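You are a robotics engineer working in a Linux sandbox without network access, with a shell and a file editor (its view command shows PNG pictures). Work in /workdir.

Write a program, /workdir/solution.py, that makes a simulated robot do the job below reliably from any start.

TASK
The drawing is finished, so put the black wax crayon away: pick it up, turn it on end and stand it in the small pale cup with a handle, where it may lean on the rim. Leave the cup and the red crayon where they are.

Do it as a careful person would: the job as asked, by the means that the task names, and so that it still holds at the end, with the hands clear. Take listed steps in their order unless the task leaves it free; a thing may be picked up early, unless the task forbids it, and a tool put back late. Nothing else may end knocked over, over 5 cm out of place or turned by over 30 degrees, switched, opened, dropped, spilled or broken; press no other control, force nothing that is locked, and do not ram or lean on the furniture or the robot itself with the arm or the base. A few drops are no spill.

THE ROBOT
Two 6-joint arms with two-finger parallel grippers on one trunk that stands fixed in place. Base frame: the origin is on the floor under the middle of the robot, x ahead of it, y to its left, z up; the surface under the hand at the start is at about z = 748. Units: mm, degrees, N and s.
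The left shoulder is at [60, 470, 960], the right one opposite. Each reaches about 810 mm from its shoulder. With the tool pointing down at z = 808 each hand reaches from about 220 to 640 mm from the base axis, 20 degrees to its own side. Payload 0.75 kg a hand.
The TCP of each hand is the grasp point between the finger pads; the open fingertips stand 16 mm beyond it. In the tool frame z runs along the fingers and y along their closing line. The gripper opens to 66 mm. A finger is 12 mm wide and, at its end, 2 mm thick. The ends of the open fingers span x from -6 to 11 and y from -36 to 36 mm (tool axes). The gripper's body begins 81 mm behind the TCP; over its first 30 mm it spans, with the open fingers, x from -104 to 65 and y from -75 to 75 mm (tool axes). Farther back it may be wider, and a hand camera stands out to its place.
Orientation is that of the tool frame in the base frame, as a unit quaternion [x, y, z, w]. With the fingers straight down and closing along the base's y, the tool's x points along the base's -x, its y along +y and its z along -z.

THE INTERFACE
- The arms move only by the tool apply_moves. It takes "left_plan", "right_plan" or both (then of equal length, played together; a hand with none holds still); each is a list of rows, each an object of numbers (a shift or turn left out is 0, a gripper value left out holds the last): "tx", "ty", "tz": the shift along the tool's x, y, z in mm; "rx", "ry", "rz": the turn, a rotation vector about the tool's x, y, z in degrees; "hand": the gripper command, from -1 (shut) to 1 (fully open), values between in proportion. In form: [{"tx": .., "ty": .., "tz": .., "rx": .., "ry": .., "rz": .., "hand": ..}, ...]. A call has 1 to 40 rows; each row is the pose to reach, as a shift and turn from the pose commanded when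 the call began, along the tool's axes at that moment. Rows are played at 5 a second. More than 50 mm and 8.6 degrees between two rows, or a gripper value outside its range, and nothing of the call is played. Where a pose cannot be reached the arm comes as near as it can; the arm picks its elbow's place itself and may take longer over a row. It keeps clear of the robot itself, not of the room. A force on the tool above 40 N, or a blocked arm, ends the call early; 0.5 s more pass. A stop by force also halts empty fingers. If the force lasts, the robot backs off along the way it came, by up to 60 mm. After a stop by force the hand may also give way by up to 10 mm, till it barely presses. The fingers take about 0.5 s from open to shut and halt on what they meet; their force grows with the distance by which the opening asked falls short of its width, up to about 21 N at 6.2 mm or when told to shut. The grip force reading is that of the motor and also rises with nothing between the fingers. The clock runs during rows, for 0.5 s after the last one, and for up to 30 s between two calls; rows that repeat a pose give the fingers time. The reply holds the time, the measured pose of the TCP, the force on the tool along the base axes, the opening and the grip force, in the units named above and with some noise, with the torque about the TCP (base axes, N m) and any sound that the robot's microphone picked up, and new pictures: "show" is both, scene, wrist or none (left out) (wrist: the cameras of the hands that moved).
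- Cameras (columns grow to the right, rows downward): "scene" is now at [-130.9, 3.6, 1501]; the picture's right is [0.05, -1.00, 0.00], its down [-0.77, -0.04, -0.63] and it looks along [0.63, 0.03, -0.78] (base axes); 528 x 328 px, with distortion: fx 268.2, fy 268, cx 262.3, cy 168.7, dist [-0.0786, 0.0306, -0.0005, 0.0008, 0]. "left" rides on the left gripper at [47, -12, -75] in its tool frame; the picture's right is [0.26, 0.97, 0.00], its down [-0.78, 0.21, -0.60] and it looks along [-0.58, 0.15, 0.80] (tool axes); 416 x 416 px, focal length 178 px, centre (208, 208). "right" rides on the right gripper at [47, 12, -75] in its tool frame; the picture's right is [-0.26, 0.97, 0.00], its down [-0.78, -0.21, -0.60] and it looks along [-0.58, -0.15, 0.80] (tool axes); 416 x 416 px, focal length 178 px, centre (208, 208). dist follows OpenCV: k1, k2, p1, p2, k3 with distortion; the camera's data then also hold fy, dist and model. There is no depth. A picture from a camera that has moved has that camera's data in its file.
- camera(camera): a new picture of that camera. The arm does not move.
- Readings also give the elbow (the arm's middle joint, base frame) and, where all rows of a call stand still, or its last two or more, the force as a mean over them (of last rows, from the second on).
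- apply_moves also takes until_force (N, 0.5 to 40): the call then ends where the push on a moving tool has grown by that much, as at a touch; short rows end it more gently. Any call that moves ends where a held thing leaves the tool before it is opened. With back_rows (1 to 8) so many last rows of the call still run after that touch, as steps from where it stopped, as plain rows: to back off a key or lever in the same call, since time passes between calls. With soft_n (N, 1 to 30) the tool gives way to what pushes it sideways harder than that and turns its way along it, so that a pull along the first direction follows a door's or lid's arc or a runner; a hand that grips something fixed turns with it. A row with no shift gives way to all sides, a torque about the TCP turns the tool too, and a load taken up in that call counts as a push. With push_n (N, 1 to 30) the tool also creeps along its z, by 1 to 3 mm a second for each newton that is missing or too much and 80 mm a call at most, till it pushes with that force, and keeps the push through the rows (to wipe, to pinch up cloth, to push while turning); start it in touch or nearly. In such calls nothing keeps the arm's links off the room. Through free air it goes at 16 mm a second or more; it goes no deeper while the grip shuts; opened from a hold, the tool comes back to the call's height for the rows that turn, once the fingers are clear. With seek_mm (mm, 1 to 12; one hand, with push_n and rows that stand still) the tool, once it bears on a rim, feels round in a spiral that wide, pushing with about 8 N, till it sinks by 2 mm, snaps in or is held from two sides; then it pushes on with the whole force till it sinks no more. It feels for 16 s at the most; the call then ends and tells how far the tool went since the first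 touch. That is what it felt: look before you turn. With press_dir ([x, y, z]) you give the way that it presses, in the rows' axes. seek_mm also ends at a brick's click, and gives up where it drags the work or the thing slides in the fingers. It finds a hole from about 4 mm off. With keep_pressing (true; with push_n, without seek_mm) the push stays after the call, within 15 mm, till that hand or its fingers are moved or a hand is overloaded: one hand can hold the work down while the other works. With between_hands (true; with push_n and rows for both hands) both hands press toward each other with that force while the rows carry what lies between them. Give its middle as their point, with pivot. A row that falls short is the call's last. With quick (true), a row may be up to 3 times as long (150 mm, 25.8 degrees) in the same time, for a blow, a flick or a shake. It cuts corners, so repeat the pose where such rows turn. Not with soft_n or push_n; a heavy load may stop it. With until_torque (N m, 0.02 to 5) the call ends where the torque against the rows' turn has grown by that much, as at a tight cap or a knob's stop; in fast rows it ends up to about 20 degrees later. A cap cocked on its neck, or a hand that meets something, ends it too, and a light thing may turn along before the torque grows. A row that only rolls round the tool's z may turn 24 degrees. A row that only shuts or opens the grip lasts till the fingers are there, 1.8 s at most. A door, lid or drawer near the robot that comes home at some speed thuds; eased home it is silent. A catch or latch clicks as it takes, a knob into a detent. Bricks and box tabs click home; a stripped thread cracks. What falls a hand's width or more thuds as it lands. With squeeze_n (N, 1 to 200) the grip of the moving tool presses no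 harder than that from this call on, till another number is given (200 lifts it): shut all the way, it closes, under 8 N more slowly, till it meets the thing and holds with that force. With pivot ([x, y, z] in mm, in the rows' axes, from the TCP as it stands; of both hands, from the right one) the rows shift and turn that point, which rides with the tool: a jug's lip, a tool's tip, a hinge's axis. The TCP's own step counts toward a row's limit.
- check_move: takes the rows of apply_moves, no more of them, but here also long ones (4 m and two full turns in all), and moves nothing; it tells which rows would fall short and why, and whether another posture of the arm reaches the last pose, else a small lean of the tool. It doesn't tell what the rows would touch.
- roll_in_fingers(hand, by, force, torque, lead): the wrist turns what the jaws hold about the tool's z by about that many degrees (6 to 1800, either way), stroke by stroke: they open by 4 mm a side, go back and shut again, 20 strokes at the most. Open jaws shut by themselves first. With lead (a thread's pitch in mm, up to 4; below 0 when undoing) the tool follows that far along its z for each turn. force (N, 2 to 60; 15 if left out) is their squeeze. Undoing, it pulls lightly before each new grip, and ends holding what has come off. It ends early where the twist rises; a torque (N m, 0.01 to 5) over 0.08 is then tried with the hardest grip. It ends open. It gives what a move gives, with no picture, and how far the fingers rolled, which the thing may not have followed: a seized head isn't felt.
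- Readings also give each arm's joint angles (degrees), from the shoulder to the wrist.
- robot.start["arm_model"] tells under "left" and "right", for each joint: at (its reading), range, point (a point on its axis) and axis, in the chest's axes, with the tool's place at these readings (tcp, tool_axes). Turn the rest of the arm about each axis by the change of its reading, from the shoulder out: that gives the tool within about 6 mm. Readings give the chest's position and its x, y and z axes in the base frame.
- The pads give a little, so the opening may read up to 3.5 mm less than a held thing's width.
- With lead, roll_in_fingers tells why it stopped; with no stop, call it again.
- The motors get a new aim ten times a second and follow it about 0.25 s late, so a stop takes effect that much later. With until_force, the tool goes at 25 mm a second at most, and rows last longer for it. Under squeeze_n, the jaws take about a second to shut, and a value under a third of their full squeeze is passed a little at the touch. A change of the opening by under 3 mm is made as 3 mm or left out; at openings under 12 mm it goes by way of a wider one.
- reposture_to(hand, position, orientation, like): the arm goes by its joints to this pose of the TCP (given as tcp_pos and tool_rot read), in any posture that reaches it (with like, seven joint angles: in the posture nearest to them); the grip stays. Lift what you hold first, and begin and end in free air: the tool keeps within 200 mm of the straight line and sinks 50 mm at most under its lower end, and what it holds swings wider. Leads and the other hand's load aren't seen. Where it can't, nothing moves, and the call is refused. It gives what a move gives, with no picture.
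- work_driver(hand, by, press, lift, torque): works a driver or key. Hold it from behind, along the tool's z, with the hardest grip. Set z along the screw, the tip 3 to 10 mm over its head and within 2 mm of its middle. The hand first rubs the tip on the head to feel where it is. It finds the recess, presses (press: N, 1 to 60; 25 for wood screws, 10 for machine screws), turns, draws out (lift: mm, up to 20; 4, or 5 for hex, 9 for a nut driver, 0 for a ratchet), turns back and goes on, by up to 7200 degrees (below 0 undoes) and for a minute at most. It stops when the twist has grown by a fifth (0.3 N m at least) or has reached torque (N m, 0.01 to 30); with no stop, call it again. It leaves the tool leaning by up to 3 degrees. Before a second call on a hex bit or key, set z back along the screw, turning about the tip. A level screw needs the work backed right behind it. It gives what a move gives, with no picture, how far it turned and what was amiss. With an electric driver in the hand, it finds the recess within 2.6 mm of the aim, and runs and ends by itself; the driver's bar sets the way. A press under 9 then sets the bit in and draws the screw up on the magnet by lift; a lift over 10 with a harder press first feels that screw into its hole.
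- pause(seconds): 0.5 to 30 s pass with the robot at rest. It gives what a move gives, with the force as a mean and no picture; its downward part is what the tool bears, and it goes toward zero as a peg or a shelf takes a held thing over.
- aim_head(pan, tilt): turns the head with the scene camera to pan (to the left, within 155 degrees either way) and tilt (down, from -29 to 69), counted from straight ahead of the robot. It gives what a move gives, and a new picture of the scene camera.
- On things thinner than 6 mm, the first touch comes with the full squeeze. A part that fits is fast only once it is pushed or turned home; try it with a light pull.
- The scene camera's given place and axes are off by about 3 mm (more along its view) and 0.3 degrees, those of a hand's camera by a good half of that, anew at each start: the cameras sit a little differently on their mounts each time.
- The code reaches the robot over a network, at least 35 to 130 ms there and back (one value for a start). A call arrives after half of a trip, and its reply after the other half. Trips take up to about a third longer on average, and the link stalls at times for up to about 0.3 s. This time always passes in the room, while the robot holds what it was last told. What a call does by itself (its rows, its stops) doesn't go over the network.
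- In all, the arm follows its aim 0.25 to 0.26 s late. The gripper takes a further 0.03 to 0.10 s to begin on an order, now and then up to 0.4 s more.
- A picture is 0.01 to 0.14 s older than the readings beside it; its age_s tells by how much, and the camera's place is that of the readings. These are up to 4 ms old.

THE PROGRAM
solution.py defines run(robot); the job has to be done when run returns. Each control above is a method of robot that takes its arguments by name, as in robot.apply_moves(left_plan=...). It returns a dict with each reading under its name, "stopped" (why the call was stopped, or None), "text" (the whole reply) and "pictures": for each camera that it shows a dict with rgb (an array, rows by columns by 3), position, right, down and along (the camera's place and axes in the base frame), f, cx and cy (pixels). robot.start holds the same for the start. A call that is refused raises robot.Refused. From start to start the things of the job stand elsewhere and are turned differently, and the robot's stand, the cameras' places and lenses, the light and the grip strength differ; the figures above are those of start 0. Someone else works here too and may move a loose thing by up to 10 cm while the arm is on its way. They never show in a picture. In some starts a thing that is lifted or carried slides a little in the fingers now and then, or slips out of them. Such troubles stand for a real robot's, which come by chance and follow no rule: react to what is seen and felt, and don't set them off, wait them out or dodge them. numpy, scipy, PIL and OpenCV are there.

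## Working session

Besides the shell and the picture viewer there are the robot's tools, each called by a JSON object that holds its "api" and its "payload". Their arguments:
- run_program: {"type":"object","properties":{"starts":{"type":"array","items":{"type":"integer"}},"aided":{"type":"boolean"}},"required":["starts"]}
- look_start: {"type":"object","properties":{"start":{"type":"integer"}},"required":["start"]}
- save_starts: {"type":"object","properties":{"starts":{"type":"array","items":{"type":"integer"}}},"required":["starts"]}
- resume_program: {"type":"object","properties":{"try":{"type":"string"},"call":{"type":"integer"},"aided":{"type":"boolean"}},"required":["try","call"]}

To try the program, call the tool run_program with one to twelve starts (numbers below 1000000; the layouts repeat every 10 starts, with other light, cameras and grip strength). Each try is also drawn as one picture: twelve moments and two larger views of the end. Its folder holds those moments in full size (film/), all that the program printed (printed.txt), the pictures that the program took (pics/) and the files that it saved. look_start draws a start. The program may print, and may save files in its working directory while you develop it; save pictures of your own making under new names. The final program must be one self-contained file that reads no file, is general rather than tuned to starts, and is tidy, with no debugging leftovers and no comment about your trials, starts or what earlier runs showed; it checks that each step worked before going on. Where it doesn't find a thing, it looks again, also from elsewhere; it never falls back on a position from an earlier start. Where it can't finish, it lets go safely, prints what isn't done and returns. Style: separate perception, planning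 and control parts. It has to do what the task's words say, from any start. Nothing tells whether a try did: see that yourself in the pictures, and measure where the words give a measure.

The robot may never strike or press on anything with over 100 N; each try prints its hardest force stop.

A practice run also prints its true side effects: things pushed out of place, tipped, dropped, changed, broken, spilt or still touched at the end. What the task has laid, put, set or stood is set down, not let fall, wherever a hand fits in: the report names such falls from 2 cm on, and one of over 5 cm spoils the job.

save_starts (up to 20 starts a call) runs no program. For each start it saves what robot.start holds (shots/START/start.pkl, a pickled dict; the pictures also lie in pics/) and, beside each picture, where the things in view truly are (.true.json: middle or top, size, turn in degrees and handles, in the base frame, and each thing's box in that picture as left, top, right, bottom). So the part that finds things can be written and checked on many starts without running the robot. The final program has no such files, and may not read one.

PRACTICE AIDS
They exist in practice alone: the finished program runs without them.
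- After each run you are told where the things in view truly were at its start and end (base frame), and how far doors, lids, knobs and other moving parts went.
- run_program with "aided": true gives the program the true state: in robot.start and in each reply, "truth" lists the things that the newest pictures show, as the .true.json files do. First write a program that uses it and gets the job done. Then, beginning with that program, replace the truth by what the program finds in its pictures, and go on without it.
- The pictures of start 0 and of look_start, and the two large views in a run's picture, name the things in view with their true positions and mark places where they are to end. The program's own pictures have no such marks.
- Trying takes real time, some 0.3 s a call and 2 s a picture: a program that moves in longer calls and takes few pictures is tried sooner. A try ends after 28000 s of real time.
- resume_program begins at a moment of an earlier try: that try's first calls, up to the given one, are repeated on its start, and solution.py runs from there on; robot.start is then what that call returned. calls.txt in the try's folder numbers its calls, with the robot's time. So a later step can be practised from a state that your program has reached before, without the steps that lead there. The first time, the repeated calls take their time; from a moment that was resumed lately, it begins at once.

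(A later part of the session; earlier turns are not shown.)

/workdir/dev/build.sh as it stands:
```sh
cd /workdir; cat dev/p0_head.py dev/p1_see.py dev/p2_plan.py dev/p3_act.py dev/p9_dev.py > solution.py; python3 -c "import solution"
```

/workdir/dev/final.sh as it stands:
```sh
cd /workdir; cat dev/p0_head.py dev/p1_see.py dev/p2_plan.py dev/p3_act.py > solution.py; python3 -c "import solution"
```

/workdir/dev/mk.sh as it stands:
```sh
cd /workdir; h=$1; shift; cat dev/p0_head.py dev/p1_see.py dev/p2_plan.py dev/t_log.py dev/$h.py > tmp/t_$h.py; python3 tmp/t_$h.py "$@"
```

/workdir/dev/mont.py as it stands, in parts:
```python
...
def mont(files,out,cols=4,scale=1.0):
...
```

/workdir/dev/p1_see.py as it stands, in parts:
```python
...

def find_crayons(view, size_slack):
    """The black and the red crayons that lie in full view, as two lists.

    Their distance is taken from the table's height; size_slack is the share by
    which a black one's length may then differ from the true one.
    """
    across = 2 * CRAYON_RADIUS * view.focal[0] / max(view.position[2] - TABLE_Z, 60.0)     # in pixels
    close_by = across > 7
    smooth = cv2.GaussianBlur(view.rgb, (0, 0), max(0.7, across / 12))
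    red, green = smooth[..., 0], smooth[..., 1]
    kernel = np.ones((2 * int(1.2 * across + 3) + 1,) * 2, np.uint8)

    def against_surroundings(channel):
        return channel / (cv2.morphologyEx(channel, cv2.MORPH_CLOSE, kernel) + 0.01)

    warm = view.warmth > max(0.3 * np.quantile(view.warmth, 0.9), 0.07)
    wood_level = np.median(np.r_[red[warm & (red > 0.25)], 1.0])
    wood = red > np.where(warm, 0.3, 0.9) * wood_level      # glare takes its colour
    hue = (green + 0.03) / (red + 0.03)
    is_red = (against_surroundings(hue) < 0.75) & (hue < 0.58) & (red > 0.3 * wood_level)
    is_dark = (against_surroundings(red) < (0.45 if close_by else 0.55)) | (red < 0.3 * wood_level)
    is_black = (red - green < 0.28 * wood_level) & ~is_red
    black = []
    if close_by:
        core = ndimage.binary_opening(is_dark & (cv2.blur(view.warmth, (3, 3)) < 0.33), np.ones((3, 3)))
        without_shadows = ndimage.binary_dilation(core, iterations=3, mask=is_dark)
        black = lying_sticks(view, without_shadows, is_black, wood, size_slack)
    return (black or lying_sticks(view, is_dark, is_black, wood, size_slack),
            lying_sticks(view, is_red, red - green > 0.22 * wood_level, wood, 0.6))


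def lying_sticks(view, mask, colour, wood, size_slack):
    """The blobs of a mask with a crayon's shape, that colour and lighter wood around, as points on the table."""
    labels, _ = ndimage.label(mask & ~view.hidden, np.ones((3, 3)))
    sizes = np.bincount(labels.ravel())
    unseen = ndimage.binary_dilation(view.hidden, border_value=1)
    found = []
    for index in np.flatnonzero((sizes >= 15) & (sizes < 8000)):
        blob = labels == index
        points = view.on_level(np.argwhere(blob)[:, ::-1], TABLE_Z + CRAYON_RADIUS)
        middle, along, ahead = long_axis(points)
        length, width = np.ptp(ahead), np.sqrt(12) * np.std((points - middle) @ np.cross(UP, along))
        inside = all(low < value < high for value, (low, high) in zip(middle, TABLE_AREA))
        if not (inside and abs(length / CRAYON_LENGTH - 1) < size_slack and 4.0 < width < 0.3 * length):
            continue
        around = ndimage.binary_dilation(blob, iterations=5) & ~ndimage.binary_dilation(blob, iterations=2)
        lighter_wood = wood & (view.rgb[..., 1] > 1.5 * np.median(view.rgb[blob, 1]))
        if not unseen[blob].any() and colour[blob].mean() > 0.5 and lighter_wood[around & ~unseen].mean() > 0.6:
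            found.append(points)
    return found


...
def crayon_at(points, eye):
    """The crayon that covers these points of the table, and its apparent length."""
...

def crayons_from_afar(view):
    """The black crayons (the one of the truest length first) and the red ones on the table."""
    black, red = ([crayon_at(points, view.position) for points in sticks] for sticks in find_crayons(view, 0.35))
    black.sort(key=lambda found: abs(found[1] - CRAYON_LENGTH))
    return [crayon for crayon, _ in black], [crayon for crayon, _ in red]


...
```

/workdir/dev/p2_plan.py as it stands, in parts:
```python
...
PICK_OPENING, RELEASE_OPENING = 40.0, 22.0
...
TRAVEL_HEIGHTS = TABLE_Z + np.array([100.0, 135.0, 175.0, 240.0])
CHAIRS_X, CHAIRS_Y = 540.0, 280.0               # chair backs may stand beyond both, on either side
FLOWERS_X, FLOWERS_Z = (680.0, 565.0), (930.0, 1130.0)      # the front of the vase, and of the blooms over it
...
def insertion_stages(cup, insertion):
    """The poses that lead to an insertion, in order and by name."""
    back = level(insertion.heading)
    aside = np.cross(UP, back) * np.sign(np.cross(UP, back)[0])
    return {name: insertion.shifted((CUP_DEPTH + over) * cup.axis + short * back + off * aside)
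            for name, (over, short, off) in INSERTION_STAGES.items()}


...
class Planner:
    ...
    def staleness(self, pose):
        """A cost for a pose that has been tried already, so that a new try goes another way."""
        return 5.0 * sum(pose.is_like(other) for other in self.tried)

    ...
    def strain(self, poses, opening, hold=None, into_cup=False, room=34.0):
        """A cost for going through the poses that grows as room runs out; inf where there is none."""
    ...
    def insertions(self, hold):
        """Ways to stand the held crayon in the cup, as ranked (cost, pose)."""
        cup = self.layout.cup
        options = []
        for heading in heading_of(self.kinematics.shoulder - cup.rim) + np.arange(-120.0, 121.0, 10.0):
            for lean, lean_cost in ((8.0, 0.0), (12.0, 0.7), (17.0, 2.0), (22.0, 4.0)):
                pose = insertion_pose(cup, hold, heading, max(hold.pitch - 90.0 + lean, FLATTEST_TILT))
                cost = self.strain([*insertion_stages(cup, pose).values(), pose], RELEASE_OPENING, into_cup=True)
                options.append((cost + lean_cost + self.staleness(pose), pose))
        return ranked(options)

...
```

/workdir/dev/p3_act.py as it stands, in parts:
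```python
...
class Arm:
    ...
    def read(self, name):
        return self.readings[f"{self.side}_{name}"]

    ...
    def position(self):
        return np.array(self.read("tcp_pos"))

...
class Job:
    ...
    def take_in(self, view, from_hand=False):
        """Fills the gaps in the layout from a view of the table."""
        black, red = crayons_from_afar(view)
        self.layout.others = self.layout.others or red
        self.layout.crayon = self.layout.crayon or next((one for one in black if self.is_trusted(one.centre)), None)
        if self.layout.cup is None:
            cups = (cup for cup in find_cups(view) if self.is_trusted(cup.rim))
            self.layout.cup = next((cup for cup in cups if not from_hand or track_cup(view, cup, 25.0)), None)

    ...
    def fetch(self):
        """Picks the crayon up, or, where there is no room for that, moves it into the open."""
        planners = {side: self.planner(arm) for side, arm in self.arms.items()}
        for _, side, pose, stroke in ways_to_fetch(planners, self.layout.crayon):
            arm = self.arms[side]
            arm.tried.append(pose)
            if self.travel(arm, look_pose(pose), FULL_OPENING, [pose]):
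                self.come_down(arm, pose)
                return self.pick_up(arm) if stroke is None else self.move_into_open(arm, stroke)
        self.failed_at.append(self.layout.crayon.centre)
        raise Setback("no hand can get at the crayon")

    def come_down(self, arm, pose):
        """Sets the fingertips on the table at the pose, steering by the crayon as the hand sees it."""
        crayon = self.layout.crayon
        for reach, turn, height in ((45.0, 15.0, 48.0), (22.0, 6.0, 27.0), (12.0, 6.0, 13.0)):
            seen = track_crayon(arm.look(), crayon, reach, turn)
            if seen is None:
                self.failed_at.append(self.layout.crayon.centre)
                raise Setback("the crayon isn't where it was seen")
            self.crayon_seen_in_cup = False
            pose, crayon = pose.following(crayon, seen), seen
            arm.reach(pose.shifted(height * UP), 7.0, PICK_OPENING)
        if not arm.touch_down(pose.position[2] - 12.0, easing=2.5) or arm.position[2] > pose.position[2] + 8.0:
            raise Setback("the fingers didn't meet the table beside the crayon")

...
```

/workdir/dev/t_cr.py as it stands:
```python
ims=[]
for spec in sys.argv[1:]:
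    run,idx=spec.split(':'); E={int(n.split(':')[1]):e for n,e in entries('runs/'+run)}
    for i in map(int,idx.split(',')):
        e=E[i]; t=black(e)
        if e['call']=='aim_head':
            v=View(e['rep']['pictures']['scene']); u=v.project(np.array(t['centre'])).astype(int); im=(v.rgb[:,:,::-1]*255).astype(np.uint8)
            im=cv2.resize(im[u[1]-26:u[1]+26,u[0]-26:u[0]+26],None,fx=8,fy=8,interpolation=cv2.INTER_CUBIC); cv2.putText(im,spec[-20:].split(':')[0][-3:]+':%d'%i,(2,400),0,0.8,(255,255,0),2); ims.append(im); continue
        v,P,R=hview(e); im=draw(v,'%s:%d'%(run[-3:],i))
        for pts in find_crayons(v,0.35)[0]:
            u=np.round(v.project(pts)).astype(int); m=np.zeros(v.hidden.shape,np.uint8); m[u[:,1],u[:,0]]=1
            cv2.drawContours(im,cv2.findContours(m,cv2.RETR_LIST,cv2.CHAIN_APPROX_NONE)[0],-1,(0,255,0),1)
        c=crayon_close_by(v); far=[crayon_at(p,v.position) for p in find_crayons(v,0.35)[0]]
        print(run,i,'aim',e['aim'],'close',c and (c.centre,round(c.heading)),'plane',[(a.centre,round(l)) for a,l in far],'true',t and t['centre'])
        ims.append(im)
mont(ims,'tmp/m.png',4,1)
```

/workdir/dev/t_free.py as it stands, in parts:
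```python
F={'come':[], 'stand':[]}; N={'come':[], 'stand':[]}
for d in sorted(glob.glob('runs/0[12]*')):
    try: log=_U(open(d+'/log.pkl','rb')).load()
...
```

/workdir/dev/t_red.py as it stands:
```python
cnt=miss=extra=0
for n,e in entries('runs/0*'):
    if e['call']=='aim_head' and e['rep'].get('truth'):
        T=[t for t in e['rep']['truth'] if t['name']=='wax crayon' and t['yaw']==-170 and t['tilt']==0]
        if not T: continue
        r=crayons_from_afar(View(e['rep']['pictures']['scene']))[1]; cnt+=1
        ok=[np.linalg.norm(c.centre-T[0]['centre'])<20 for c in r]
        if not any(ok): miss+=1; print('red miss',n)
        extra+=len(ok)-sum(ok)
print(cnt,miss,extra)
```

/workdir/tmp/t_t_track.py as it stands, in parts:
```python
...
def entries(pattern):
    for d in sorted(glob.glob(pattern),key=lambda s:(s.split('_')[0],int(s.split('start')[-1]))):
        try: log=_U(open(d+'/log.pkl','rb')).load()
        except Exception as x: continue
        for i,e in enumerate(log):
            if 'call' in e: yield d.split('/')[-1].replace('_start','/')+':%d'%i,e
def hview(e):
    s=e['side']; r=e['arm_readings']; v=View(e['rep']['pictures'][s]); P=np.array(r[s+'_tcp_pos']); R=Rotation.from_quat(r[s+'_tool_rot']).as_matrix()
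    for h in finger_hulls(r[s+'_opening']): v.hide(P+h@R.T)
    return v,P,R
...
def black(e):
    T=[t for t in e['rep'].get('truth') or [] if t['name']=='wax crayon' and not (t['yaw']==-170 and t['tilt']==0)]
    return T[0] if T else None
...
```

View /workdir/tmp/m.png

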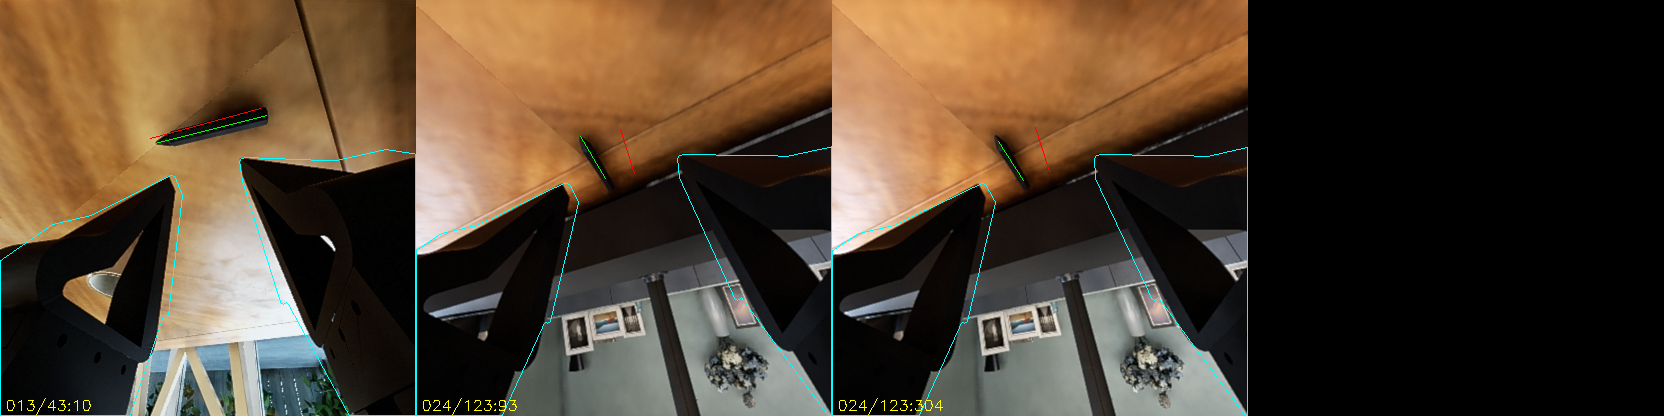

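```bash
cd /workdir; cat > dev/t_scout2.py <<'E'
src=open('dev/p1_see.py').read()
a=src.index('def find_crayons'); b=src.index('def lying_sticks')
f=src[a:b]
g=f.replace('def find_crayons','def find_plain').replace('    if close_by:\n','    if False:\n'); exec(g)
g=g.replace('def find_plain','def find_plain2').replace('(0.45 if close_by else 0.55)','0.55'); exec(g)
g=g.replace('def find_plain2','def find_plain3').replace('0.55)','0.5)'); exec(g)
tot=np.zeros((4,2),int); n_=0
for n,e in entries('runs/0[12]*'):
    if e['call']=='camera' and ('scout' in e['tag'] or ('come_down' in e['tag'] and e['arm_readings'][e['side']+'_tcp_pos'][2]>835)):
        v,P,R=hview(e); t=black(e); row=[]
        if e['rep'].get('truth') is None: continue
        for fn in (find_crayons,find_plain,find_plain2,find_plain3):
            cs=[crayon_at(p,v.position)[0] for p in fn(v,0.35)[0]]
            hit=[t is not None and np.linalg.norm(c.centre-t['centre'])<45 for c in cs]
            row.append((any(hit),len(hit)-sum(hit)))
        row=np.array(row,int)
        if 'scout' in e['tag']: tot+=row; n_+=1
        if (row!=row[0]).any(): print(n,e['tag'][:12],row.tolist())
print(n_,tot)
E
sh dev/mk.sh t_scout2
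```

```text
010/15:37 look<scout<s [[1, 0], [1, 0], [1, 1], [1, 1]]
010/15:83 look<scout<s [[1, 0], [1, 0], [1, 1], [1, 0]]
010/15:115 look<come_do [[1, 0], [1, 0], [0, 0], [1, 0]]
010/16:8 look<come_do [[1, 0], [1, 0], [1, 1], [1, 0]]
010/19:26 look<come_do [[1, 0], [1, 0], [0, 0], [1, 0]]
010/20:108 look<come_do [[1, 0], [1, 0], [0, 0], [0, 0]]
010/26:54 look<come_do [[0, 0], [0, 0], [0, 1], [0, 0]]
010/26:60 look<come_do [[0, 0], [0, 0], [0, 1], [0, 0]]
010/26:106 look<come_do [[0, 0], [0, 0], [0, 1], [0, 0]]
010/26:152 look<come_do [[0, 0], [0, 0], [0, 1], [0, 0]]
011/14:17 look<come_do [[1, 0], [1, 0], [1, 1], [1, 0]]
011/16:8 look<come_do [[1, 0], [1, 0], [1, 1], [1, 0]]
011/27:8 look<come_do [[1, 0], [1, 0], [1, 1], [1, 0]]
012/33:34 look<come_do [[1, 0], [1, 1], [1, 1], [1, 1]]
012/37:8 look<come_do [[1, 0], [1, 0], [1, 1], [1, 1]]
013/43:19 look<come_do [[1, 0], [1, 0], [1, 1], [1, 1]]
013/43:21 look<come_do [[1, 0], [1, 1], [1, 0], [1, 0]]
013/44:56 look<come_do [[1, 0], [1, 1], [1, 1], [1, 1]]
013/46:8 look<come_do [[1, 0], [1, 0], [1, 1], [1, 0]]
013/47:8 look<come_do [[1, 0], [1, 0], [1, 1], [1, 0]]
013/51:39 look<come_do [[1, 0], [1, 0], [1, 1], [1, 0]]
017/57:8 look<come_do [[1, 0], [1, 0], [1, 1], [1, 0]]
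017/62:8 look<scout [[0, 0], [0, 0], [0, 1], [0, 0]]
017/62:139 look<scout [[0, 1], [0, 1], [0, 0], [0, 0]]
017/62:157 look<scout [[0, 0], [0, 0], [0, 0], [0, 1]]
017/62:195 look<scout [[0, 1], [0, 1], [0, 0], [0, 1]]
017/62:231 look<scout [[0, 0], [0, 0], [0, 1], [0, 0]]
020/103:19 look<come_do [[1, 0], [1, 1], [1, 1], [1, 1]]
021/46:8 look<come_do [[1, 0], [1, 0], [1, 1], [1, 0]]
021/47:8 look<come_do [[1, 0], [1, 0], [1, 1], [1, 1]]
021/51:39 look<come_do [[1, 0], [1, 0], [1, 2], [1, 1]]
021/59:44 look<scout [[1, 0], [1, 0], [1, 1], [1, 1]]
021/59:61 look<scout [[1, 0], [0, 0], [0, 0], [0, 0]]
022/59:4 look<come_do [[1, 0], [0, 0], [1, 0], [1, 0]]
023/113:9 look<come_do [[1, 0], [1, 1], [1, 1], [1, 1]]
023/116:34 look<come_do [[1, 0], [1, 0], [0, 0], [1, 0]]
024/122:254 look<scout [[0, 0], [0, 0], [0, 1], [0, 0]]
024/122:422 look<scout [[0, 0], [0, 0], [0, 1], [0, 0]]
024/123:24 look<scout [[1, 0], [0, 0], [0, 0], [0, 0]]
024/123:29 look<come_do [[1, 0], [0, 0], [0, 0], [0, 0]]
024/123:44 look<scout [[1, 0], [0, 0], [0, 0], [0, 0]]
024/123:49 look<come_do [[1, 0], [0, 0], [0, 0], [0, 0]]
024/123:64 look<scout [[1, 0], [0, 0], [0, 0], [0, 0]]
024/123:69 look<scout [[1, 0], [0, 0], [0, 0], [0, 0]]
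024/123:86 look<scout [[1, 0], [0, 0], [0, 0], [0, 0]]
024/123:107 look<scout [[1, 0], [0, 0], [0, 0], [0, 0]]
024/123:129 look<scout [[1, 0], [0, 0], [0, 0], [0, 0]]
024/123:150 look<scout [[1, 0], [0, 0], [0, 0], [0, 0]]
024/123:155 look<scout [[1, 0], [0, 0], [0, 0], [0, 0]]
024/123:172 look<scout [[1, 0], [0, 0], [0, 0], [0, 0]]
024/123:197 look<come_do [[1, 0], [0, 0], [0, 0], [0, 0]]
024/123:217 look<come_do [[1, 0], [0, 0], [0, 0], [0, 0]]
024/123:232 look<scout [[1, 0], [0, 0], [0, 0], [0, 0]]
024/123:254 look<scout [[1, 0], [0, 0], [0, 0], [0, 0]]
024/123:275 look<scout [[1, 0], [0, 0], [0, 0], [0, 0]]
024/123:297 look<scout [[1, 0], [0, 0], [0, 0], [0, 0]]
024/123:318 look<scout [[1, 0], [0, 0], [0, 0], [0, 0]]
024/123:340 look<scout [[1, 0], [0, 0], [0, 0], [0, 0]]
024/123:343 look<scout [[1, 0], [0, 0], [0, 0], [0, 0]]
024/123:360 look<scout [[1, 0], [0, 0], [0, 0], [0, 0]]
024/123:365 look<come_do [[1, 0], [0, 0], [0, 0], [0, 0]]
024/123:380 look<scout [[1, 0], [0, 0], [0, 0], [0, 0]]
024/123:385 look<come_do [[1, 0], [0, 0], [0, 0], [0, 0]]
024/123:400 look<scout [[1, 0], [0, 0], [0, 0], [0, 0]]
024/123:417 look<scout [[0, 0], [0, 0], [0, 1], [0, 0]]
024/123:422 look<scout [[1, 0], [0, 0], [0, 0], [0, 0]]
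024/124:36 look<come_do [[1, 0], [1, 0], [1, 1], [1, 0]]
024/128:47 look<come_do [[1, 0], [0, 0], [0, 0], [0, 0]]
024/131:50 look<come_do [[1, 0], [1, 0], [0, 0], [0, 0]]
024/131:104 look<scout [[1, 0], [1, 0], [0, 0], [1, 0]]
024/131:174 look<scout [[1, 0], [1, 0], [0, 0], [1, 0]]
024/131:219 look<come_do [[1, 0], [0, 0], [0, 0], [0, 0]]
024/131:254 look<scout [[1, 0], [1, 0], [0, 0], [1, 0]]
024/131:284 look<come_do [[1, 0], [1, 0], [0, 0], [1, 0]]
024/134:17 look<come_do [[1, 0], [1, 0], [1, 1], [1, 0]]
367 [[66  2]
 [44  2]
 [41  8]
 [44  4]]
```

```bash
cd /workdir; python3 - <<'E'
s=open('dev/p1_see.py').read()
s=s.replace('''def find_crayons(view, size_slack):
    """The black and the red crayons that lie in full view, as two lists.

    Their distance is taken from the table's height; size_slack is the share by
    which a black one's length may then differ from the true one.
    """
''','''def crayon_blobs(view):
    """The patches of the table that a black or a red crayon in full view may cover, as two lists."""
''')
s=s.replace("is_black, wood, size_slack)","is_black, wood, 0.35)")
s=s.replace('''    """The blobs of a mask with a crayon's shape, that colour and lighter wood around, as points on the table."""
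''','''    """The blobs of a mask with a crayon's shape, that colour and lighter wood around, as points on the table.

    size_slack is the share by which a blob's length may differ from a crayon's.
    """
''')
s=s.replace('''def crayons_from_afar(view):''','def find_crayons(view):').replace("for sticks in find_crayons(view, 0.35))","for sticks in crayon_blobs(view))")
open('dev/p1_see.py','w').write(s)
s=open('dev/p3_act.py').read()
s=s.replace("crayons_from_afar","find_crayons").replace("pose.position[2] + 8.0:","pose.position[2] + 10.0:")
open('dev/p3_act.py','w').write(s)
s=open('dev/p2_plan.py').read()
old='''                cost = self.strain([*insertion_stages(cup, pose).values(), pose], RELEASE_OPENING, into_cup=True)
                options.append((cost + lean_cost + self.staleness(pose), pose))
'''
new='''                poses = [*insertion_stages(cup, pose).values(), pose]
                cost = self.strain(poses, RELEASE_OPENING, into_cup=True)
                edge_cost = max(abs(poses[0].position[1]) - SAFE_Y, 0.0) / 50.0
                options.append((cost + lean_cost + edge_cost + self.staleness(pose), pose))
'''
assert old in s
s=s.replace(old,new)
s=s.replace('''CHAIRS_X, CHAIRS_Y =''','''SAFE_Y = 320.0              # farther to either side, a crayon that slips may miss the table
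CHAIRS_X, CHAIRS_Y =''')
open('dev/p2_plan.py','w').write(s)
E
sed -i 's/crayons_from_afar/find_crayons/' dev/t_false.py dev/t_red.py; sed -i 's/find_crayons(v,0.35)/crayon_blobs(v)/g; s/c=crayon_close_by(v); /c=None; /' dev/t_cr.py
sh dev/build.sh; sed -n 1,16p runs/024_start123/calls.txt | cut -c1-150; sed -n 28,36p runs/024_start131/calls.txt | cut -c1-150;  sed -n 26,36p runs/024_start125/calls.txt | cut -c1-150
```

```text
1 0.2 s check_move
2 3.6 s apply_moves
3 3.9 s check_move
4 6.3 s apply_moves
5 7.5 s aim_head
6 9.3 s check_move
7 12.7 s apply_moves
8 12.8 s camera
9 14.1 s apply_moves
10 14.2 s camera
11 15.5 s apply_moves
12 15.8 s check_move
13 19.1 s apply_moves
14 20.2 s aim_head
15 22.1 s aim_head
16 23.8 s aim_head
28 38.3 s apply_moves
29 38.4 s camera
30 40.3 s apply_moves
31 40.5 s check_move
32 45.3 s apply_moves
33 46.4 s aim_head
34 48.1 s aim_head
35 49.7 s aim_head
36 50.4 s check_move
26 31.0 s apply_moves
27 32.3 s apply_moves
28 34.0 s apply_moves
29 34.2 s check_move
30 38.8 s apply_moves
31 39.9 s aim_head
32 41.8 s check_move
33 46.3 s apply_moves
34 50.7 s apply_moves
35 50.8 s camera
36 52.2 s apply_moves
```

{"api": "resume_program", "payload": {"try": "024_start123", "call": 13, "aided": true}}

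```text
start 123: the program ran to its end; ended at 99 s after 58 calls; force stops 0; side effects: none; picture: runs/025_start123/film.png
truly, at the start (base frame, mm): wax crayon middle [307.0, -80.0, 753.0], turned -111.0 degrees; espresso cup top [458.0, -12.0, 755.0], turned -62.0 degrees; wax crayon middle [471.0, -251.0, 753.0], turned -170.0 degrees; espresso cup middle [466.0, -27.0, 777.0], turned -62.0 degrees
truly, at the end (base frame, mm): wax crayon middle [459.0, -4.0, 792.0], turned 140.0 degrees; espresso cup top [458.0, -12.0, 755.0], turned -62.0 degrees; wax crayon middle [471.0, -251.0, 753.0], turned -170.0 degrees
The black crayon stands in the cup.
```

{"api": "resume_program", "payload": {"try": "024_start131", "call": 32, "aided": true}}

```text
start 131: the program ran to its end; ended at 192 s after 103 calls; force stops 0; side effects: none; picture: runs/026_start131/film.png
truly, at the start (base frame, mm): wax crayon middle [376.0, -103.0, 753.0], turned 47.0 degrees; espresso cup middle [239.0, 30.0, 777.0], turned -120.0 degrees; wax crayon middle [343.0, -301.0, 753.0], turned -170.0 degrees
truly, at the end (base frame, mm): wax crayon middle [243.0, 56.0, 794.0], turned 3.0 degrees; espresso cup top [248.0, 45.0, 755.0], turned -120.0 degrees; wax crayon middle [343.0, -301.0, 753.0], turned -170.0 degrees
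Looking again: the crayon isn't where it was seen.
The black crayon stands in the cup.
```

{"api": "resume_program", "payload": {"try": "024_start125", "call": 30, "aided": true}}

```text
start 125: the program ran to its end; ended at 109 s after 53 calls; force stops 0; side effects: none; picture: runs/027_start125/film.png
truly, at the start (base frame, mm): wax crayon middle [270.0, 131.0, 753.0], turned 34.0 degrees; espresso cup top [376.0, 91.0, 755.0], turned 24.0 degrees; wax crayon middle [340.0, -92.0, 753.0], turned -170.0 degrees; espresso cup middle [392.0, 98.0, 777.0], turned 24.0 degrees
truly, at the end (base frame, mm): wax crayon middle [393.0, 94.0, 796.0], turned -167.0 degrees; espresso cup top [376.0, 91.0, 755.0], turned 24.0 degrees; espresso cup middle [392.0, 98.0, 777.0], turned 24.0 degrees; wax crayon middle [340.0, -92.0, 753.0], turned -170.0 degrees
The black crayon stands in the cup.
```

```bash
cd /workdir; ls runs | tail -5; tail -5 solution.py; grep -c track_crayon solution.py; grep "camera\|aim_head" runs/026_start131/trace.txt | cut -c1-220 | head -30
```

```text
024_start131
024_start134
025_start123
026_start131
027_start125
def run(robot):
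    spy = Spy(robot)
    try: _run(spy)
    finally:
        spy.flush(); pickle.dump(spy.log, open('log.pkl', 'wb'))
2
1 aim_head survey None 46.4 ([290.0, 34.0, 754.0], -161.0, 1)
2 aim_head survey None 48.3 ([290.0, 34.0, 754.0], -161.0, 1) ([248.0, 45.0, 755.0], -120.0, None)
3 aim_head survey None 49.9 ([290.0, 34.0, 754.0], -161.0, 1)
7 camera look<look_into_cup left None ([290.0, 34.0, 754.0], -161.0, 1) ([248.0, 45.0, 755.0], -120.0, None)
13 camera look<scout left None ([290.0, 34.0, 754.0], -161.0, 1) ([248.0, 45.0, 755.0], -120.0, None)
18 camera look<come_down<fetch right None cr [290.2  27.8 753.5] 110 ([290.0, 34.0, 754.0], -161.0, 1) ([248.0, 45.0, 755.0], -120.0, None)
20 camera look<come_down<fetch right None cr [286.7  32.1 752.9] 291 ([290.0, 34.0, 754.0], -161.0, 1) ([248.0, 45.0, 755.0], -120.0, None)
22 camera look<come_down<fetch right None cr [290.   29.1 754.3] 291 ([290.0, 34.0, 754.0], -161.0, 1) ([248.0, 45.0, 755.0], -120.0, None)
43 aim_head survey None 113.2 ([310.0, -2.0, 754.0], -160.0, 52) ([248.0, 45.0, 755.0], -120.0, None)
46 camera look<come_down<fetch right None cr [308.9  -2.1 753.5] 110 ([310.0, -2.0, 754.0], -160.0, 52) ([248.0, 45.0, 755.0], -120.0, None)
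48 camera look<come_down<fetch right None cr [305.4  -0.4 752. ] 291 ([276.0, -84.0, 754.0], -101.0, 21) ([248.0, 45.0, 755.0], -120.0, None)
52 aim_head survey None 129.8 ([276.0, -84.0, 754.0], -101.0, 21) ([248.0, 45.0, 755.0], -120.0, None)
55 camera look<come_down<fetch right None cr [270.1 -77.9 753.5] 170 ([276.0, -84.0, 754.0], -101.0, 21) ([248.0, 45.0, 755.0], -120.0, None)
57 camera look<come_down<fetch right None cr [273.6 -86.2 753.7] 351 ([276.0, -84.0, 754.0], -101.0, 21) ([248.0, 45.0, 755.0], -120.0, None)
59 camera look<come_down<fetch right None cr [275.2 -85.4 755.2] 351 ([276.0, -84.0, 754.0], -101.0, 21) ([248.0, 45.0, 755.0], -120.0, None)
71 camera look<pick_up<fetch right None ([309.0, -93.0, 832.0], -101.0, 19) ([248.0, 45.0, 755.0], -120.0, None)
75 camera look<steer_into_cup<deliver right None ([307.0, -8.0, 868.0], 3.0, 68) ([248.0, 45.0, 755.0], -120.0, None)
78 camera look<settle_at<steer_into_cup<deliver right None cup [247.9  36.2 812.7] ([256.0, 11.0, 872.0], 3.0, 67) ([248.0, 45.0, 755.0], -120.0, None)
83 camera look<settle_at<steer_into_cup<deliver right None cup [247.2  42.1 807.3] ([244.0, 54.0, 837.0], 3.0, 69) ([248.0, 45.0, 755.0], -120.0, None)
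85 camera look<settle_at<steer_into_cup<deliver right None cup [248.8  42.9 806.9] ([244.0, 51.0, 811.0], 3.0, 69) ([248.0, 45.0, 755.0], -120.0, None)
100 camera look<stand_in_cup<deliver right None cup [248.5  43.1 807.9] ([243.0, 56.0, 794.0], 3.0, 61) ([248.0, 45.0, 755.0], -120.0, None)
103 aim_head survey None 191.5 ([243.0, 56.0, 794.0], 3.0, 61) ([248.0, 45.0, 755.0], -120.0, None)
```

View /workdir/runs/026_start131/film.png

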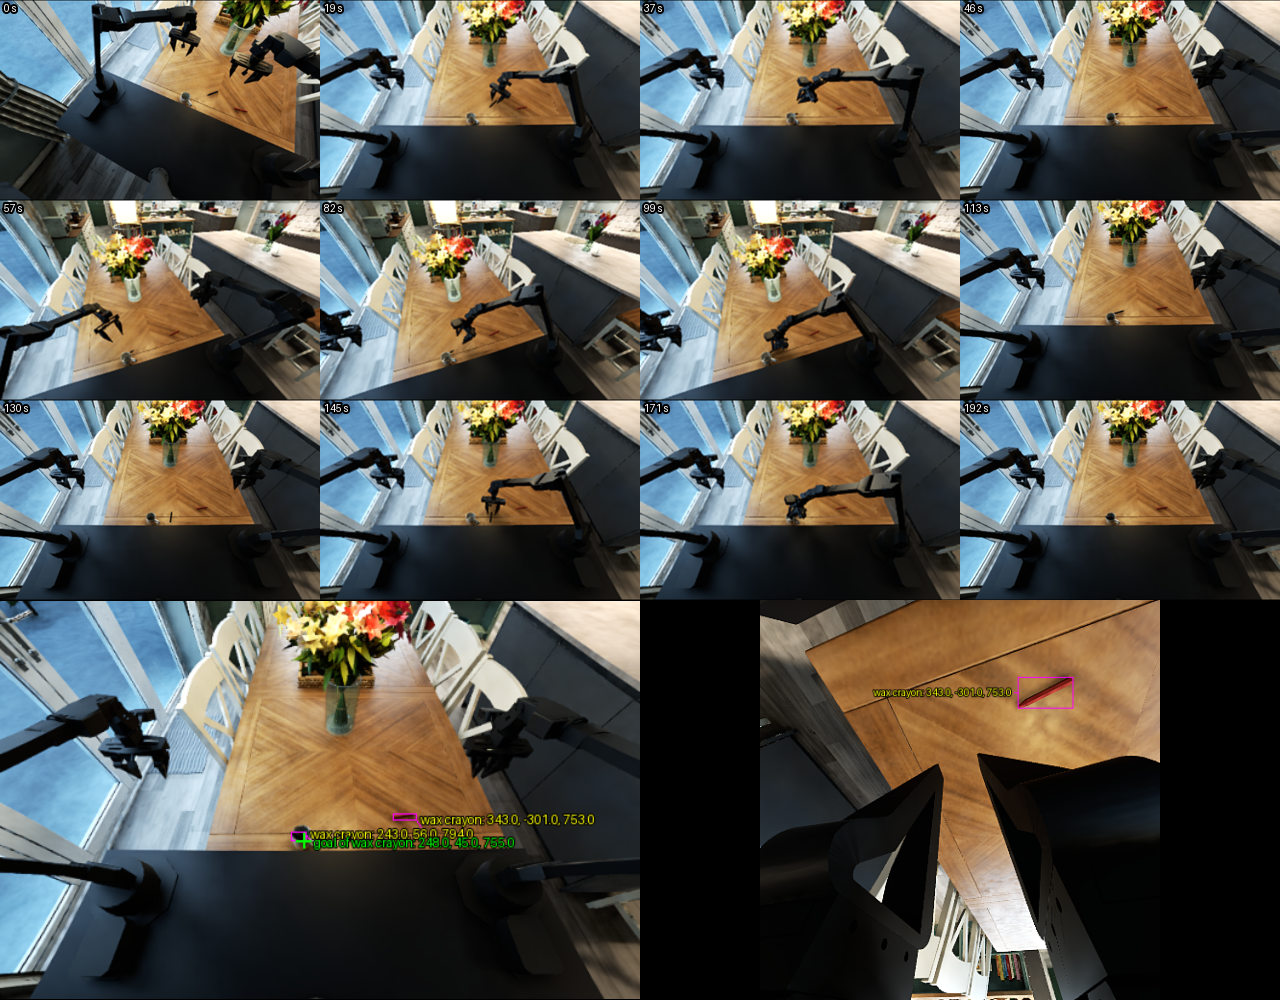

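```bash
cd /workdir; sh dev/final.sh; awk 'length>118' solution.py | head; wc -l solution.py; python3 -m pyflakes solution.py 2>&1 | head; grep -n "truth\|open(\|pickle" solution.py
```

```text
1299 solution.py
python3.13: No module named pyflakes
1209:                return self.pick_up(arm) if stroke is None else self.move_into_open(arm, stroke)
1228:    def move_into_open(arm, stroke):
```

{"api": "run_program", "payload": {"starts": [200,201,202,203,204,205,206,207,208,209,212,216]}}

```text
start 200: the program ran to its end; ended at 71 s after 56 calls; force stops 0; side effects: none; picture: runs/028_start200/film.png
truly, at the start (base frame, mm): wax crayon middle [301.0, -27.0, 753.0], turned 77.0 degrees; espresso cup top [415.0, 116.0, 755.0], turned 92.0 degrees; espresso cup middle [414.0, 134.0, 777.0], turned 92.0 degrees; wax crayon middle [340.0, -318.0, 753.0], turned -170.0 degrees
truly, at the end (base frame, mm): wax crayon middle [427.0, 130.0, 796.0], turned 107.0 degrees; espresso cup top [415.0, 116.0, 755.0], turned 92.0 degrees; wax crayon middle [340.0, -318.0, 753.0], turned -170.0 degrees; espresso cup middle [414.0, 134.0, 777.0], turned 92.0 degrees
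The black crayon stands in the cup.

start 201: the program ran to its end; ended at 95 s after 68 calls; force stops 0; side effects: none; picture: runs/028_start201/film.png
truly, at the start (base frame, mm): wax crayon middle [376.0, -103.0, 753.0], turned 47.0 degrees; espresso cup top [248.0, 45.0, 755.0], turned -120.0 degrees; wax crayon middle [343.0, -301.0, 753.0], turned -170.0 degrees; espresso cup middle [239.0, 30.0, 777.0], turned -120.0 degrees
truly, at the end (base frame, mm): wax crayon middle [242.0, 59.0, 795.0], turned 8.0 degrees; espresso cup top [248.0, 45.0, 755.0], turned -120.0 degrees; wax crayon middle [343.0, -301.0, 753.0], turned -170.0 degrees
Looking again: the crayon isn't where it was seen.
The black crayon stands in the cup.

start 202: the program ran to its end; ended at 82 s after 62 calls; force stops 0; side effects: none; picture: runs/028_start202/film.png
truly, at the start (base frame, mm): wax crayon middle [457.0, 59.0, 753.0], turned -11.0 degrees; espresso cup top [387.0, 352.0, 755.0], turned -103.0 degrees; espresso cup middle [383.0, 335.0, 777.0], turned -103.0 degrees
truly, at the end (base frame, mm): wax crayon middle [401.0, 360.0, 796.0], turned -21.0 degrees; espresso cup top [387.0, 352.0, 755.0], turned -103.0 degrees; espresso cup middle [383.0, 335.0, 777.0], turned -103.0 degrees; wax crayon middle [340.0, -78.0, 753.0], turned -170.0 degrees
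Looking again: the crayon isn't where it was seen.
The black crayon stands in the cup.

start 203: the program ran to its end; ended at 76 s after 63 calls; force stops 0; side effects: none; picture: runs/028_start203/film.png
truly, at the start (base frame, mm): wax crayon middle [307.0, -81.0, 753.0], turned -111.0 degrees; espresso cup top [458.0, -12.0, 755.0], turned -63.0 degrees; espresso cup middle [466.0, -27.0, 777.0], turned -63.0 degrees; wax crayon middle [471.0, -251.0, 753.0], turned -170.0 degrees
truly, at the end (base frame, mm): wax crayon middle [462.0, -13.0, 796.0], turned 87.0 degrees; espresso cup top [458.0, -12.0, 755.0], turned -62.0 degrees; wax crayon middle [471.0, -251.0, 753.0], turned -170.0 degrees
Looking again: the crayon isn't where it was seen.
The black crayon stands in the cup.

start 204: the program ran to its end; ended at 66 s after 51 calls; force stops 0; side effects: none; picture: runs/028_start204/film.png
truly, at the start (base frame, mm): wax crayon middle [330.0, -246.0, 753.0], turned -69.0 degrees; espresso cup top [277.0, 10.0, 755.0], turned -150.0 degrees; espresso cup middle [262.0, 1.0, 777.0], turned -150.0 degrees; wax crayon middle [340.0, -328.0, 753.0], turned -170.0 degrees
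truly, at the end (base frame, mm): wax crayon middle [273.0, 20.0, 797.0], turned 32.0 degrees; espresso cup top [277.0, 10.0, 755.0], turned -150.0 degrees; wax crayon middle [340.0, -328.0, 753.0], turned -170.0 degrees
The black crayon stands in the cup.

start 205: the program ran to its end; ended at 685 s after 401 calls; force stops 0; side effects: none; picture: runs/028_start205/film.png
truly, at the start (base frame, mm): wax crayon middle [270.0, 131.0, 753.0], turned 34.0 degrees; espresso cup top [376.0, 91.0, 755.0], turned 24.0 degrees; espresso cup middle [392.0, 98.0, 777.0], turned 24.0 degrees; wax crayon middle [340.0, -92.0, 753.0], turned -170.0 degrees
truly, at the end (base frame, mm): wax crayon middle [198.0, 104.0, 754.0], turned -88.0 degrees; espresso cup top [376.0, 91.0, 755.0], turned 24.0 degrees; espresso cup middle [392.0, 98.0, 777.0], turned 24.0 degrees; wax crayon middle [340.0, -92.0, 753.0], turned -170.0 degrees
Looking again: the crayon isn't where it was seen.
Looking again: the crayon wasn't found.
Looking again: the crayon wasn't found.
Looking again: the crayon wasn't found.
Looking again: the crayon wasn't found.
Looking again: the crayon wasn't found.
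Looking again: the crayon wasn't found.
Looking again: the crayon wasn't found.
Looking again: the crayon wasn't found.
Looking again: the crayon wasn't found.
The black crayon stands in the cup.

start 206: the program ran to its end; ended at 65 s after 53 calls; force stops 0; side effects: none; picture: runs/028_start206/film.png
truly, at the start (base frame, mm): wax crayon middle [269.0, -49.0, 753.0], turned 60.0 degrees; espresso cup top [403.0, 84.0, 755.0], turned 22.0 degrees; wax crayon middle [390.0, -165.0, 753.0], turned -170.0 degrees; espresso cup middle [419.0, 91.0, 777.0], turned 22.0 degrees
truly, at the end (base frame, mm): wax crayon middle [403.0, 87.0, 788.0], turned 122.0 degrees; espresso cup top [403.0, 84.0, 755.0], turned 22.0 degrees; wax crayon middle [390.0, -165.0, 753.0], turned -170.0 degrees; espresso cup middle [419.0, 91.0, 777.0], turned 22.0 degrees
The black crayon stands in the cup.

start 207: the program ran to its end; ended at 88 s after 67 calls; force stops 0; side effects: none; picture: runs/028_start207/film.png
truly, at the start (base frame, mm): wax crayon middle [384.0, -207.0, 753.0], turned 124.0 degrees; espresso cup top [286.0, 110.0, 755.0], turned 147.0 degrees; espresso cup middle [271.0, 120.0, 777.0], turned 147.0 degrees; wax crayon middle [340.0, -293.0, 753.0], turned -170.0 degrees
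truly, at the end (base frame, mm): wax crayon middle [286.0, 122.0, 796.0], turned -153.0 degrees; espresso cup top [286.0, 110.0, 755.0], turned 147.0 degrees; wax crayon middle [340.0, -293.0, 753.0], turned -170.0 degrees; espresso cup middle [271.0, 120.0, 777.0], turned 147.0 degrees
Looking again: the crayon isn't where it was seen.
The black crayon stands in the cup.

start 208: the program ran to its end; ended at 75 s after 55 calls; force stops 0; side effects: none; picture: runs/028_start208/film.png
truly, at the start (base frame, mm): wax crayon middle [375.0, 50.0, 753.0], turned -135.0 degrees; espresso cup top [356.0, 210.0, 755.0], turned -19.0 degrees; wax crayon middle [340.0, -52.0, 753.0], turned -170.0 degrees; espresso cup middle [372.0, 205.0, 777.0], turned -19.0 degrees; mixed bouquet middle [771.0, 10.0, 1038.0], turned 90.0 degrees
truly, at the end (base frame, mm): wax crayon middle [355.0, 207.0, 788.0], turned 24.0 degrees; espresso cup middle [372.0, 205.0, 777.0], turned -19.0 degrees
The black crayon stands in the cup.

start 209: the program ran to its end; ended at 72 s after 57 calls; force stops 0; side effects: none; picture: runs/028_start209/film.png
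truly, at the start (base frame, mm): wax crayon middle [306.0, -14.0, 753.0], turned -14.0 degrees; espresso cup top [328.0, 117.0, 755.0], turned -92.0 degrees; espresso cup middle [327.0, 100.0, 777.0], turned -92.0 degrees; wax crayon middle [309.0, -301.0, 753.0], turned -170.0 degrees
truly, at the end (base frame, mm): wax crayon middle [343.0, 124.0, 795.0], turned 118.0 degrees; espresso cup top [328.0, 117.0, 755.0], turned -92.0 degrees; wax crayon middle [309.0, -301.0, 753.0], turned -170.0 degrees; espresso cup middle [327.0, 100.0, 777.0], turned -92.0 degrees
The black crayon stands in the cup.

start 212: the program ran to its end; ended at 63 s after 52 calls; force stops 0; side effects: none; picture: runs/028_start212/film.png
truly, at the start (base frame, mm): wax crayon middle [457.0, 59.0, 753.0], turned -11.0 degrees; espresso cup top [387.0, 352.0, 755.0], turned -103.0 degrees; espresso cup middle [383.0, 335.0, 777.0], turned -103.0 degrees; wax crayon middle [340.0, -78.0, 753.0], turned -170.0 degrees
truly, at the end (base frame, mm): wax crayon middle [397.0, 362.0, 795.0], turned -63.0 degrees; espresso cup top [387.0, 352.0, 755.0], turned -103.0 degrees; espresso cup middle [383.0, 335.0, 777.0], turned -103.0 degrees; wax crayon middle [340.0, -78.0, 753.0], turned -170.0 degrees
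The black crayon stands in the cup.

start 216: the program ran to its end; ended at 68 s after 55 calls; force stops 0; side effects: none; picture: runs/028_start216/film.png
truly, at the start (base frame, mm): wax crayon middle [269.0, -49.0, 753.0], turned 60.0 degrees; espresso cup top [403.0, 84.0, 755.0], turned 22.0 degrees; wax crayon middle [390.0, -165.0, 753.0], turned -170.0 degrees; espresso cup middle [419.0, 91.0, 777.0], turned 22.0 degrees
truly, at the end (base frame, mm): wax crayon middle [415.0, 95.0, 796.0], turned 124.0 degrees; espresso cup top [403.0, 84.0, 755.0], turned 22.0 degrees; wax crayon middle [390.0, -165.0, 753.0], turned -170.0 degrees; espresso cup middle [419.0, 91.0, 777.0], turned 22.0 degrees
The black crayon stands in the cup.
```

```bash
cd /workdir; ls runs/028_start205/pics | head -70 | tr '\n' ' '; ls runs/028_start205/pics | tail -12 | tr '\n' ' '; sed -n 1,75p runs/028_start205/calls.txt | tr '\n' ';'; tail -12 runs/028_start205/calls.txt
```

```text
000_left.json 000_left.png 000_right.json 000_right.png 000_scene.json 000_scene.png 006_scene.json 006_scene.png 009_left.json 009_left.png 012_left.json 012_left.png 014_left.json 014_left.png 019_scene.json 019_scene.png 020_scene.json 020_scene.png 021_scene.json 021_scene.png 024_left.json 024_left.png 031_left.json 031_left.png 037_left.json 037_left.png 041_left.json 041_left.png 044_left.json 044_left.png 052_right.json 052_right.png 058_right.json 058_right.png 062_right.json 062_right.png 065_right.json 065_right.png 070_scene.json 070_scene.png 071_scene.json 071_scene.png 072_scene.json 072_scene.png 075_left.json 075_left.png 081_left.json 081_left.png 088_left.json 088_left.png 091_left.json 091_left.png 094_left.json 094_left.png 102_right.json 102_right.png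 108_right.json 108_right.png 111_right.json 111_right.png 115_right.json 115_right.png 119_scene.json 119_scene.png 120_scene.json 120_scene.png 121_scene.json 121_scene.png 124_left.json 124_left.png 425_right.json 425_right.png 428_right.json 428_right.png 432_scene.json 432_scene.png 433_scene.json 433_scene.png 434_scene.json 434_scene.png 437_left.json 437_left.png 1 0.1 s check_move;2 1.9 s apply_moves;3 2.1 s check_move;4 5.8 s apply_moves;5 7.2 s aim_head;6 8.9 s check_move;7 12.0 s apply_moves;8 12.1 s camera;9 13.6 s apply_moves;10 13.7 s camera;11 14.7 s apply_moves;12 14.8 s camera;13 16.3 s apply_moves;14 16.5 s check_move;15 19.7 s apply_moves;16 20.7 s aim_head;17 22.7 s aim_head;18 24.3 s aim_head;19 24.9 s check_move;20 29.2 s apply_moves;21 29.3 s camera;22 30.4 s check_move;23 34.7 s apply_moves;24 34.9 s check_move;25 38.9 s apply_moves;26 39.0 s camera;27 39.2 s check_move;28 43.6 s apply_moves;29 48.0 s apply_moves;30 52.2 s apply_moves;31 52.2 s camera;32 52.5 s check_move;33 54.1 s apply_moves;34 54.2 s camera;35 54.5 s check_move;36 55.8 s apply_moves;37 55.9 s camera;38 56.3 s check_move;39 60.0 s apply_moves;40 63.8 s apply_moves;41 64.1 s check_move;42 68.1 s apply_moves;43 68.1 s camera;44 68.4 s check_move;45 72.7 s apply_moves;46 77.1 s apply_moves;47 81.3 s apply_moves;48 81.3 s camera;49 81.6 s check_move;50 83.2 s apply_moves;51 83.2 s camera;52 83.5 s check_move;53 84.8 s apply_moves;54 84.9 s camera;55 85.2 s check_move;56 89.0 s apply_moves;57 92.8 s apply_moves;58 94.0 s aim_head;59 95.8 s aim_head;60 97.4 s aim_head;61 97.9 s check_move;62 100.9 s apply_moves;63 101.0 s camera;64 102.3 s check_move;65 105.3 s apply_moves;66 105.5 s check_move;67 109.6 s apply_moves;68 109.6 s camera;69 109.9 s check_move;70 114.2 s apply_moves;71 118.6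 s apply_moves;72 122.8 s apply_moves;73 122.8 s camera;74 123.0 s check_move;75 124.6 s apply_moves;390 664.0 s camera
391 664.2 s check_move
392 668.0 s apply_moves
393 671.7 s apply_moves
394 673.0 s aim_head
395 674.8 s aim_head
396 676.4 s aim_head
397 677.1 s check_move
398 680.1 s apply_moves
399 680.2 s camera
400 682.1 s check_move
401 685.1 s apply_moves
```

View /workdir/runs/028_start205/film.png

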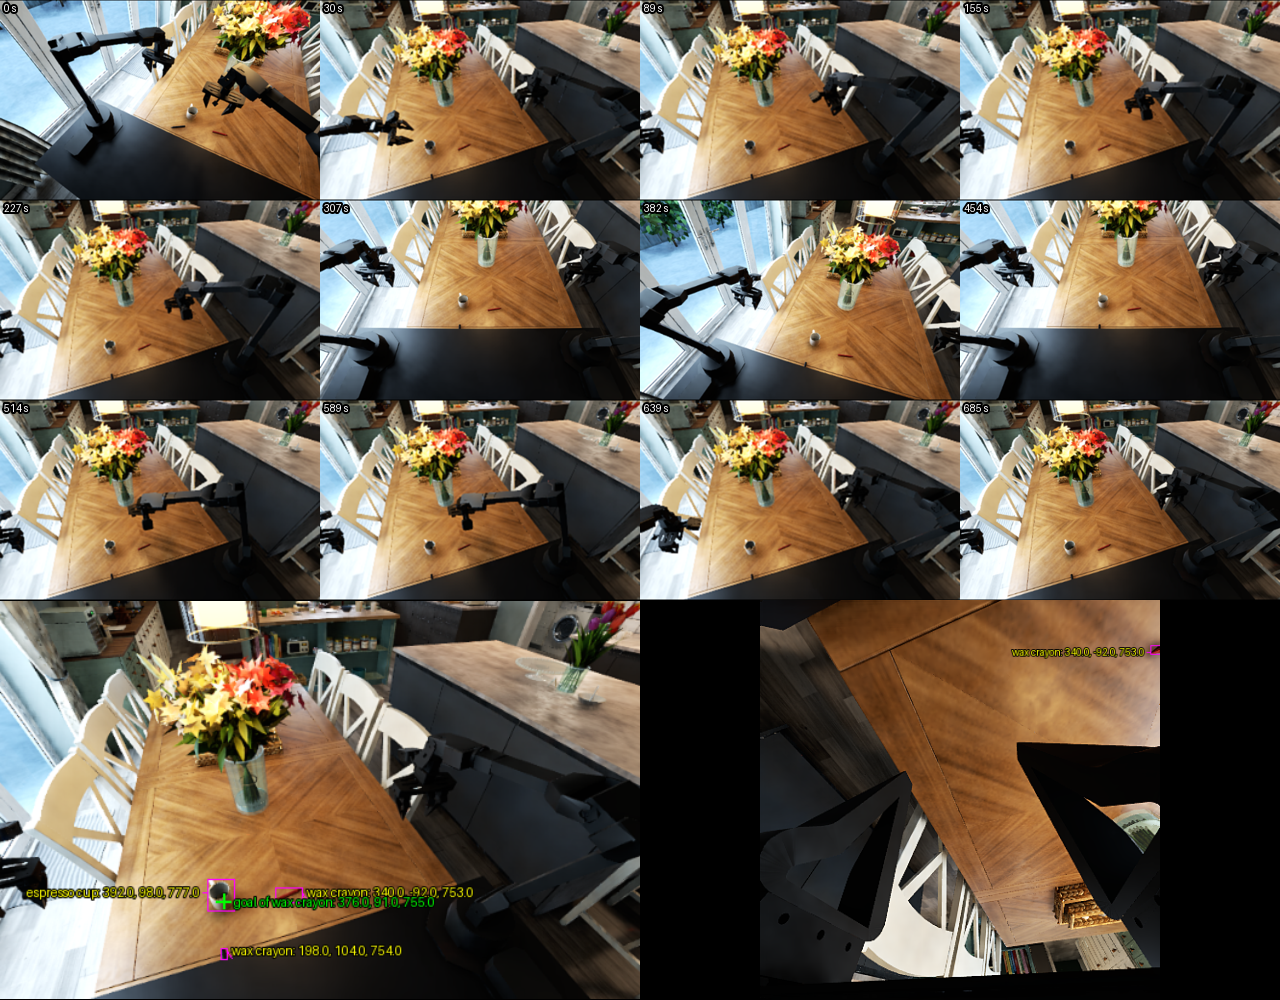

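```bash
cd /workdir; python3 - <<'E'
import cv2,json,numpy as np,sys
sys.path.insert(0,'dev'); from mont import mont
import solution as S
ims=[]
for n in '014_left 024_left 031_left 037_left 041_left 044_left 052_right 058_right 062_right 065_right 075_left 437_left'.split():
    im=cv2.imread(f'runs/028_start205/pics/{n}.png'); j=json.load(open(f'runs/028_start205/pics/{n}.json'))
    if n=='014_left': print(j)
    cv2.putText(im,n,(5,410),0,0.5,(0,255,255),1); ims.append(im)
mont(ims,'tmp/m.png',4)
E
```

```text
{'position': [230.0, 126.1, 876.0], 'right': [0.5813, 0.8128, 0.0372], 'down': [0.696, -0.5204, 0.4946], 'along': [0.4214, -0.2616, -0.8684], 'f': 178.5, 'cx': 208.0, 'cy': 208.0, 'age_s': 0.021}
```

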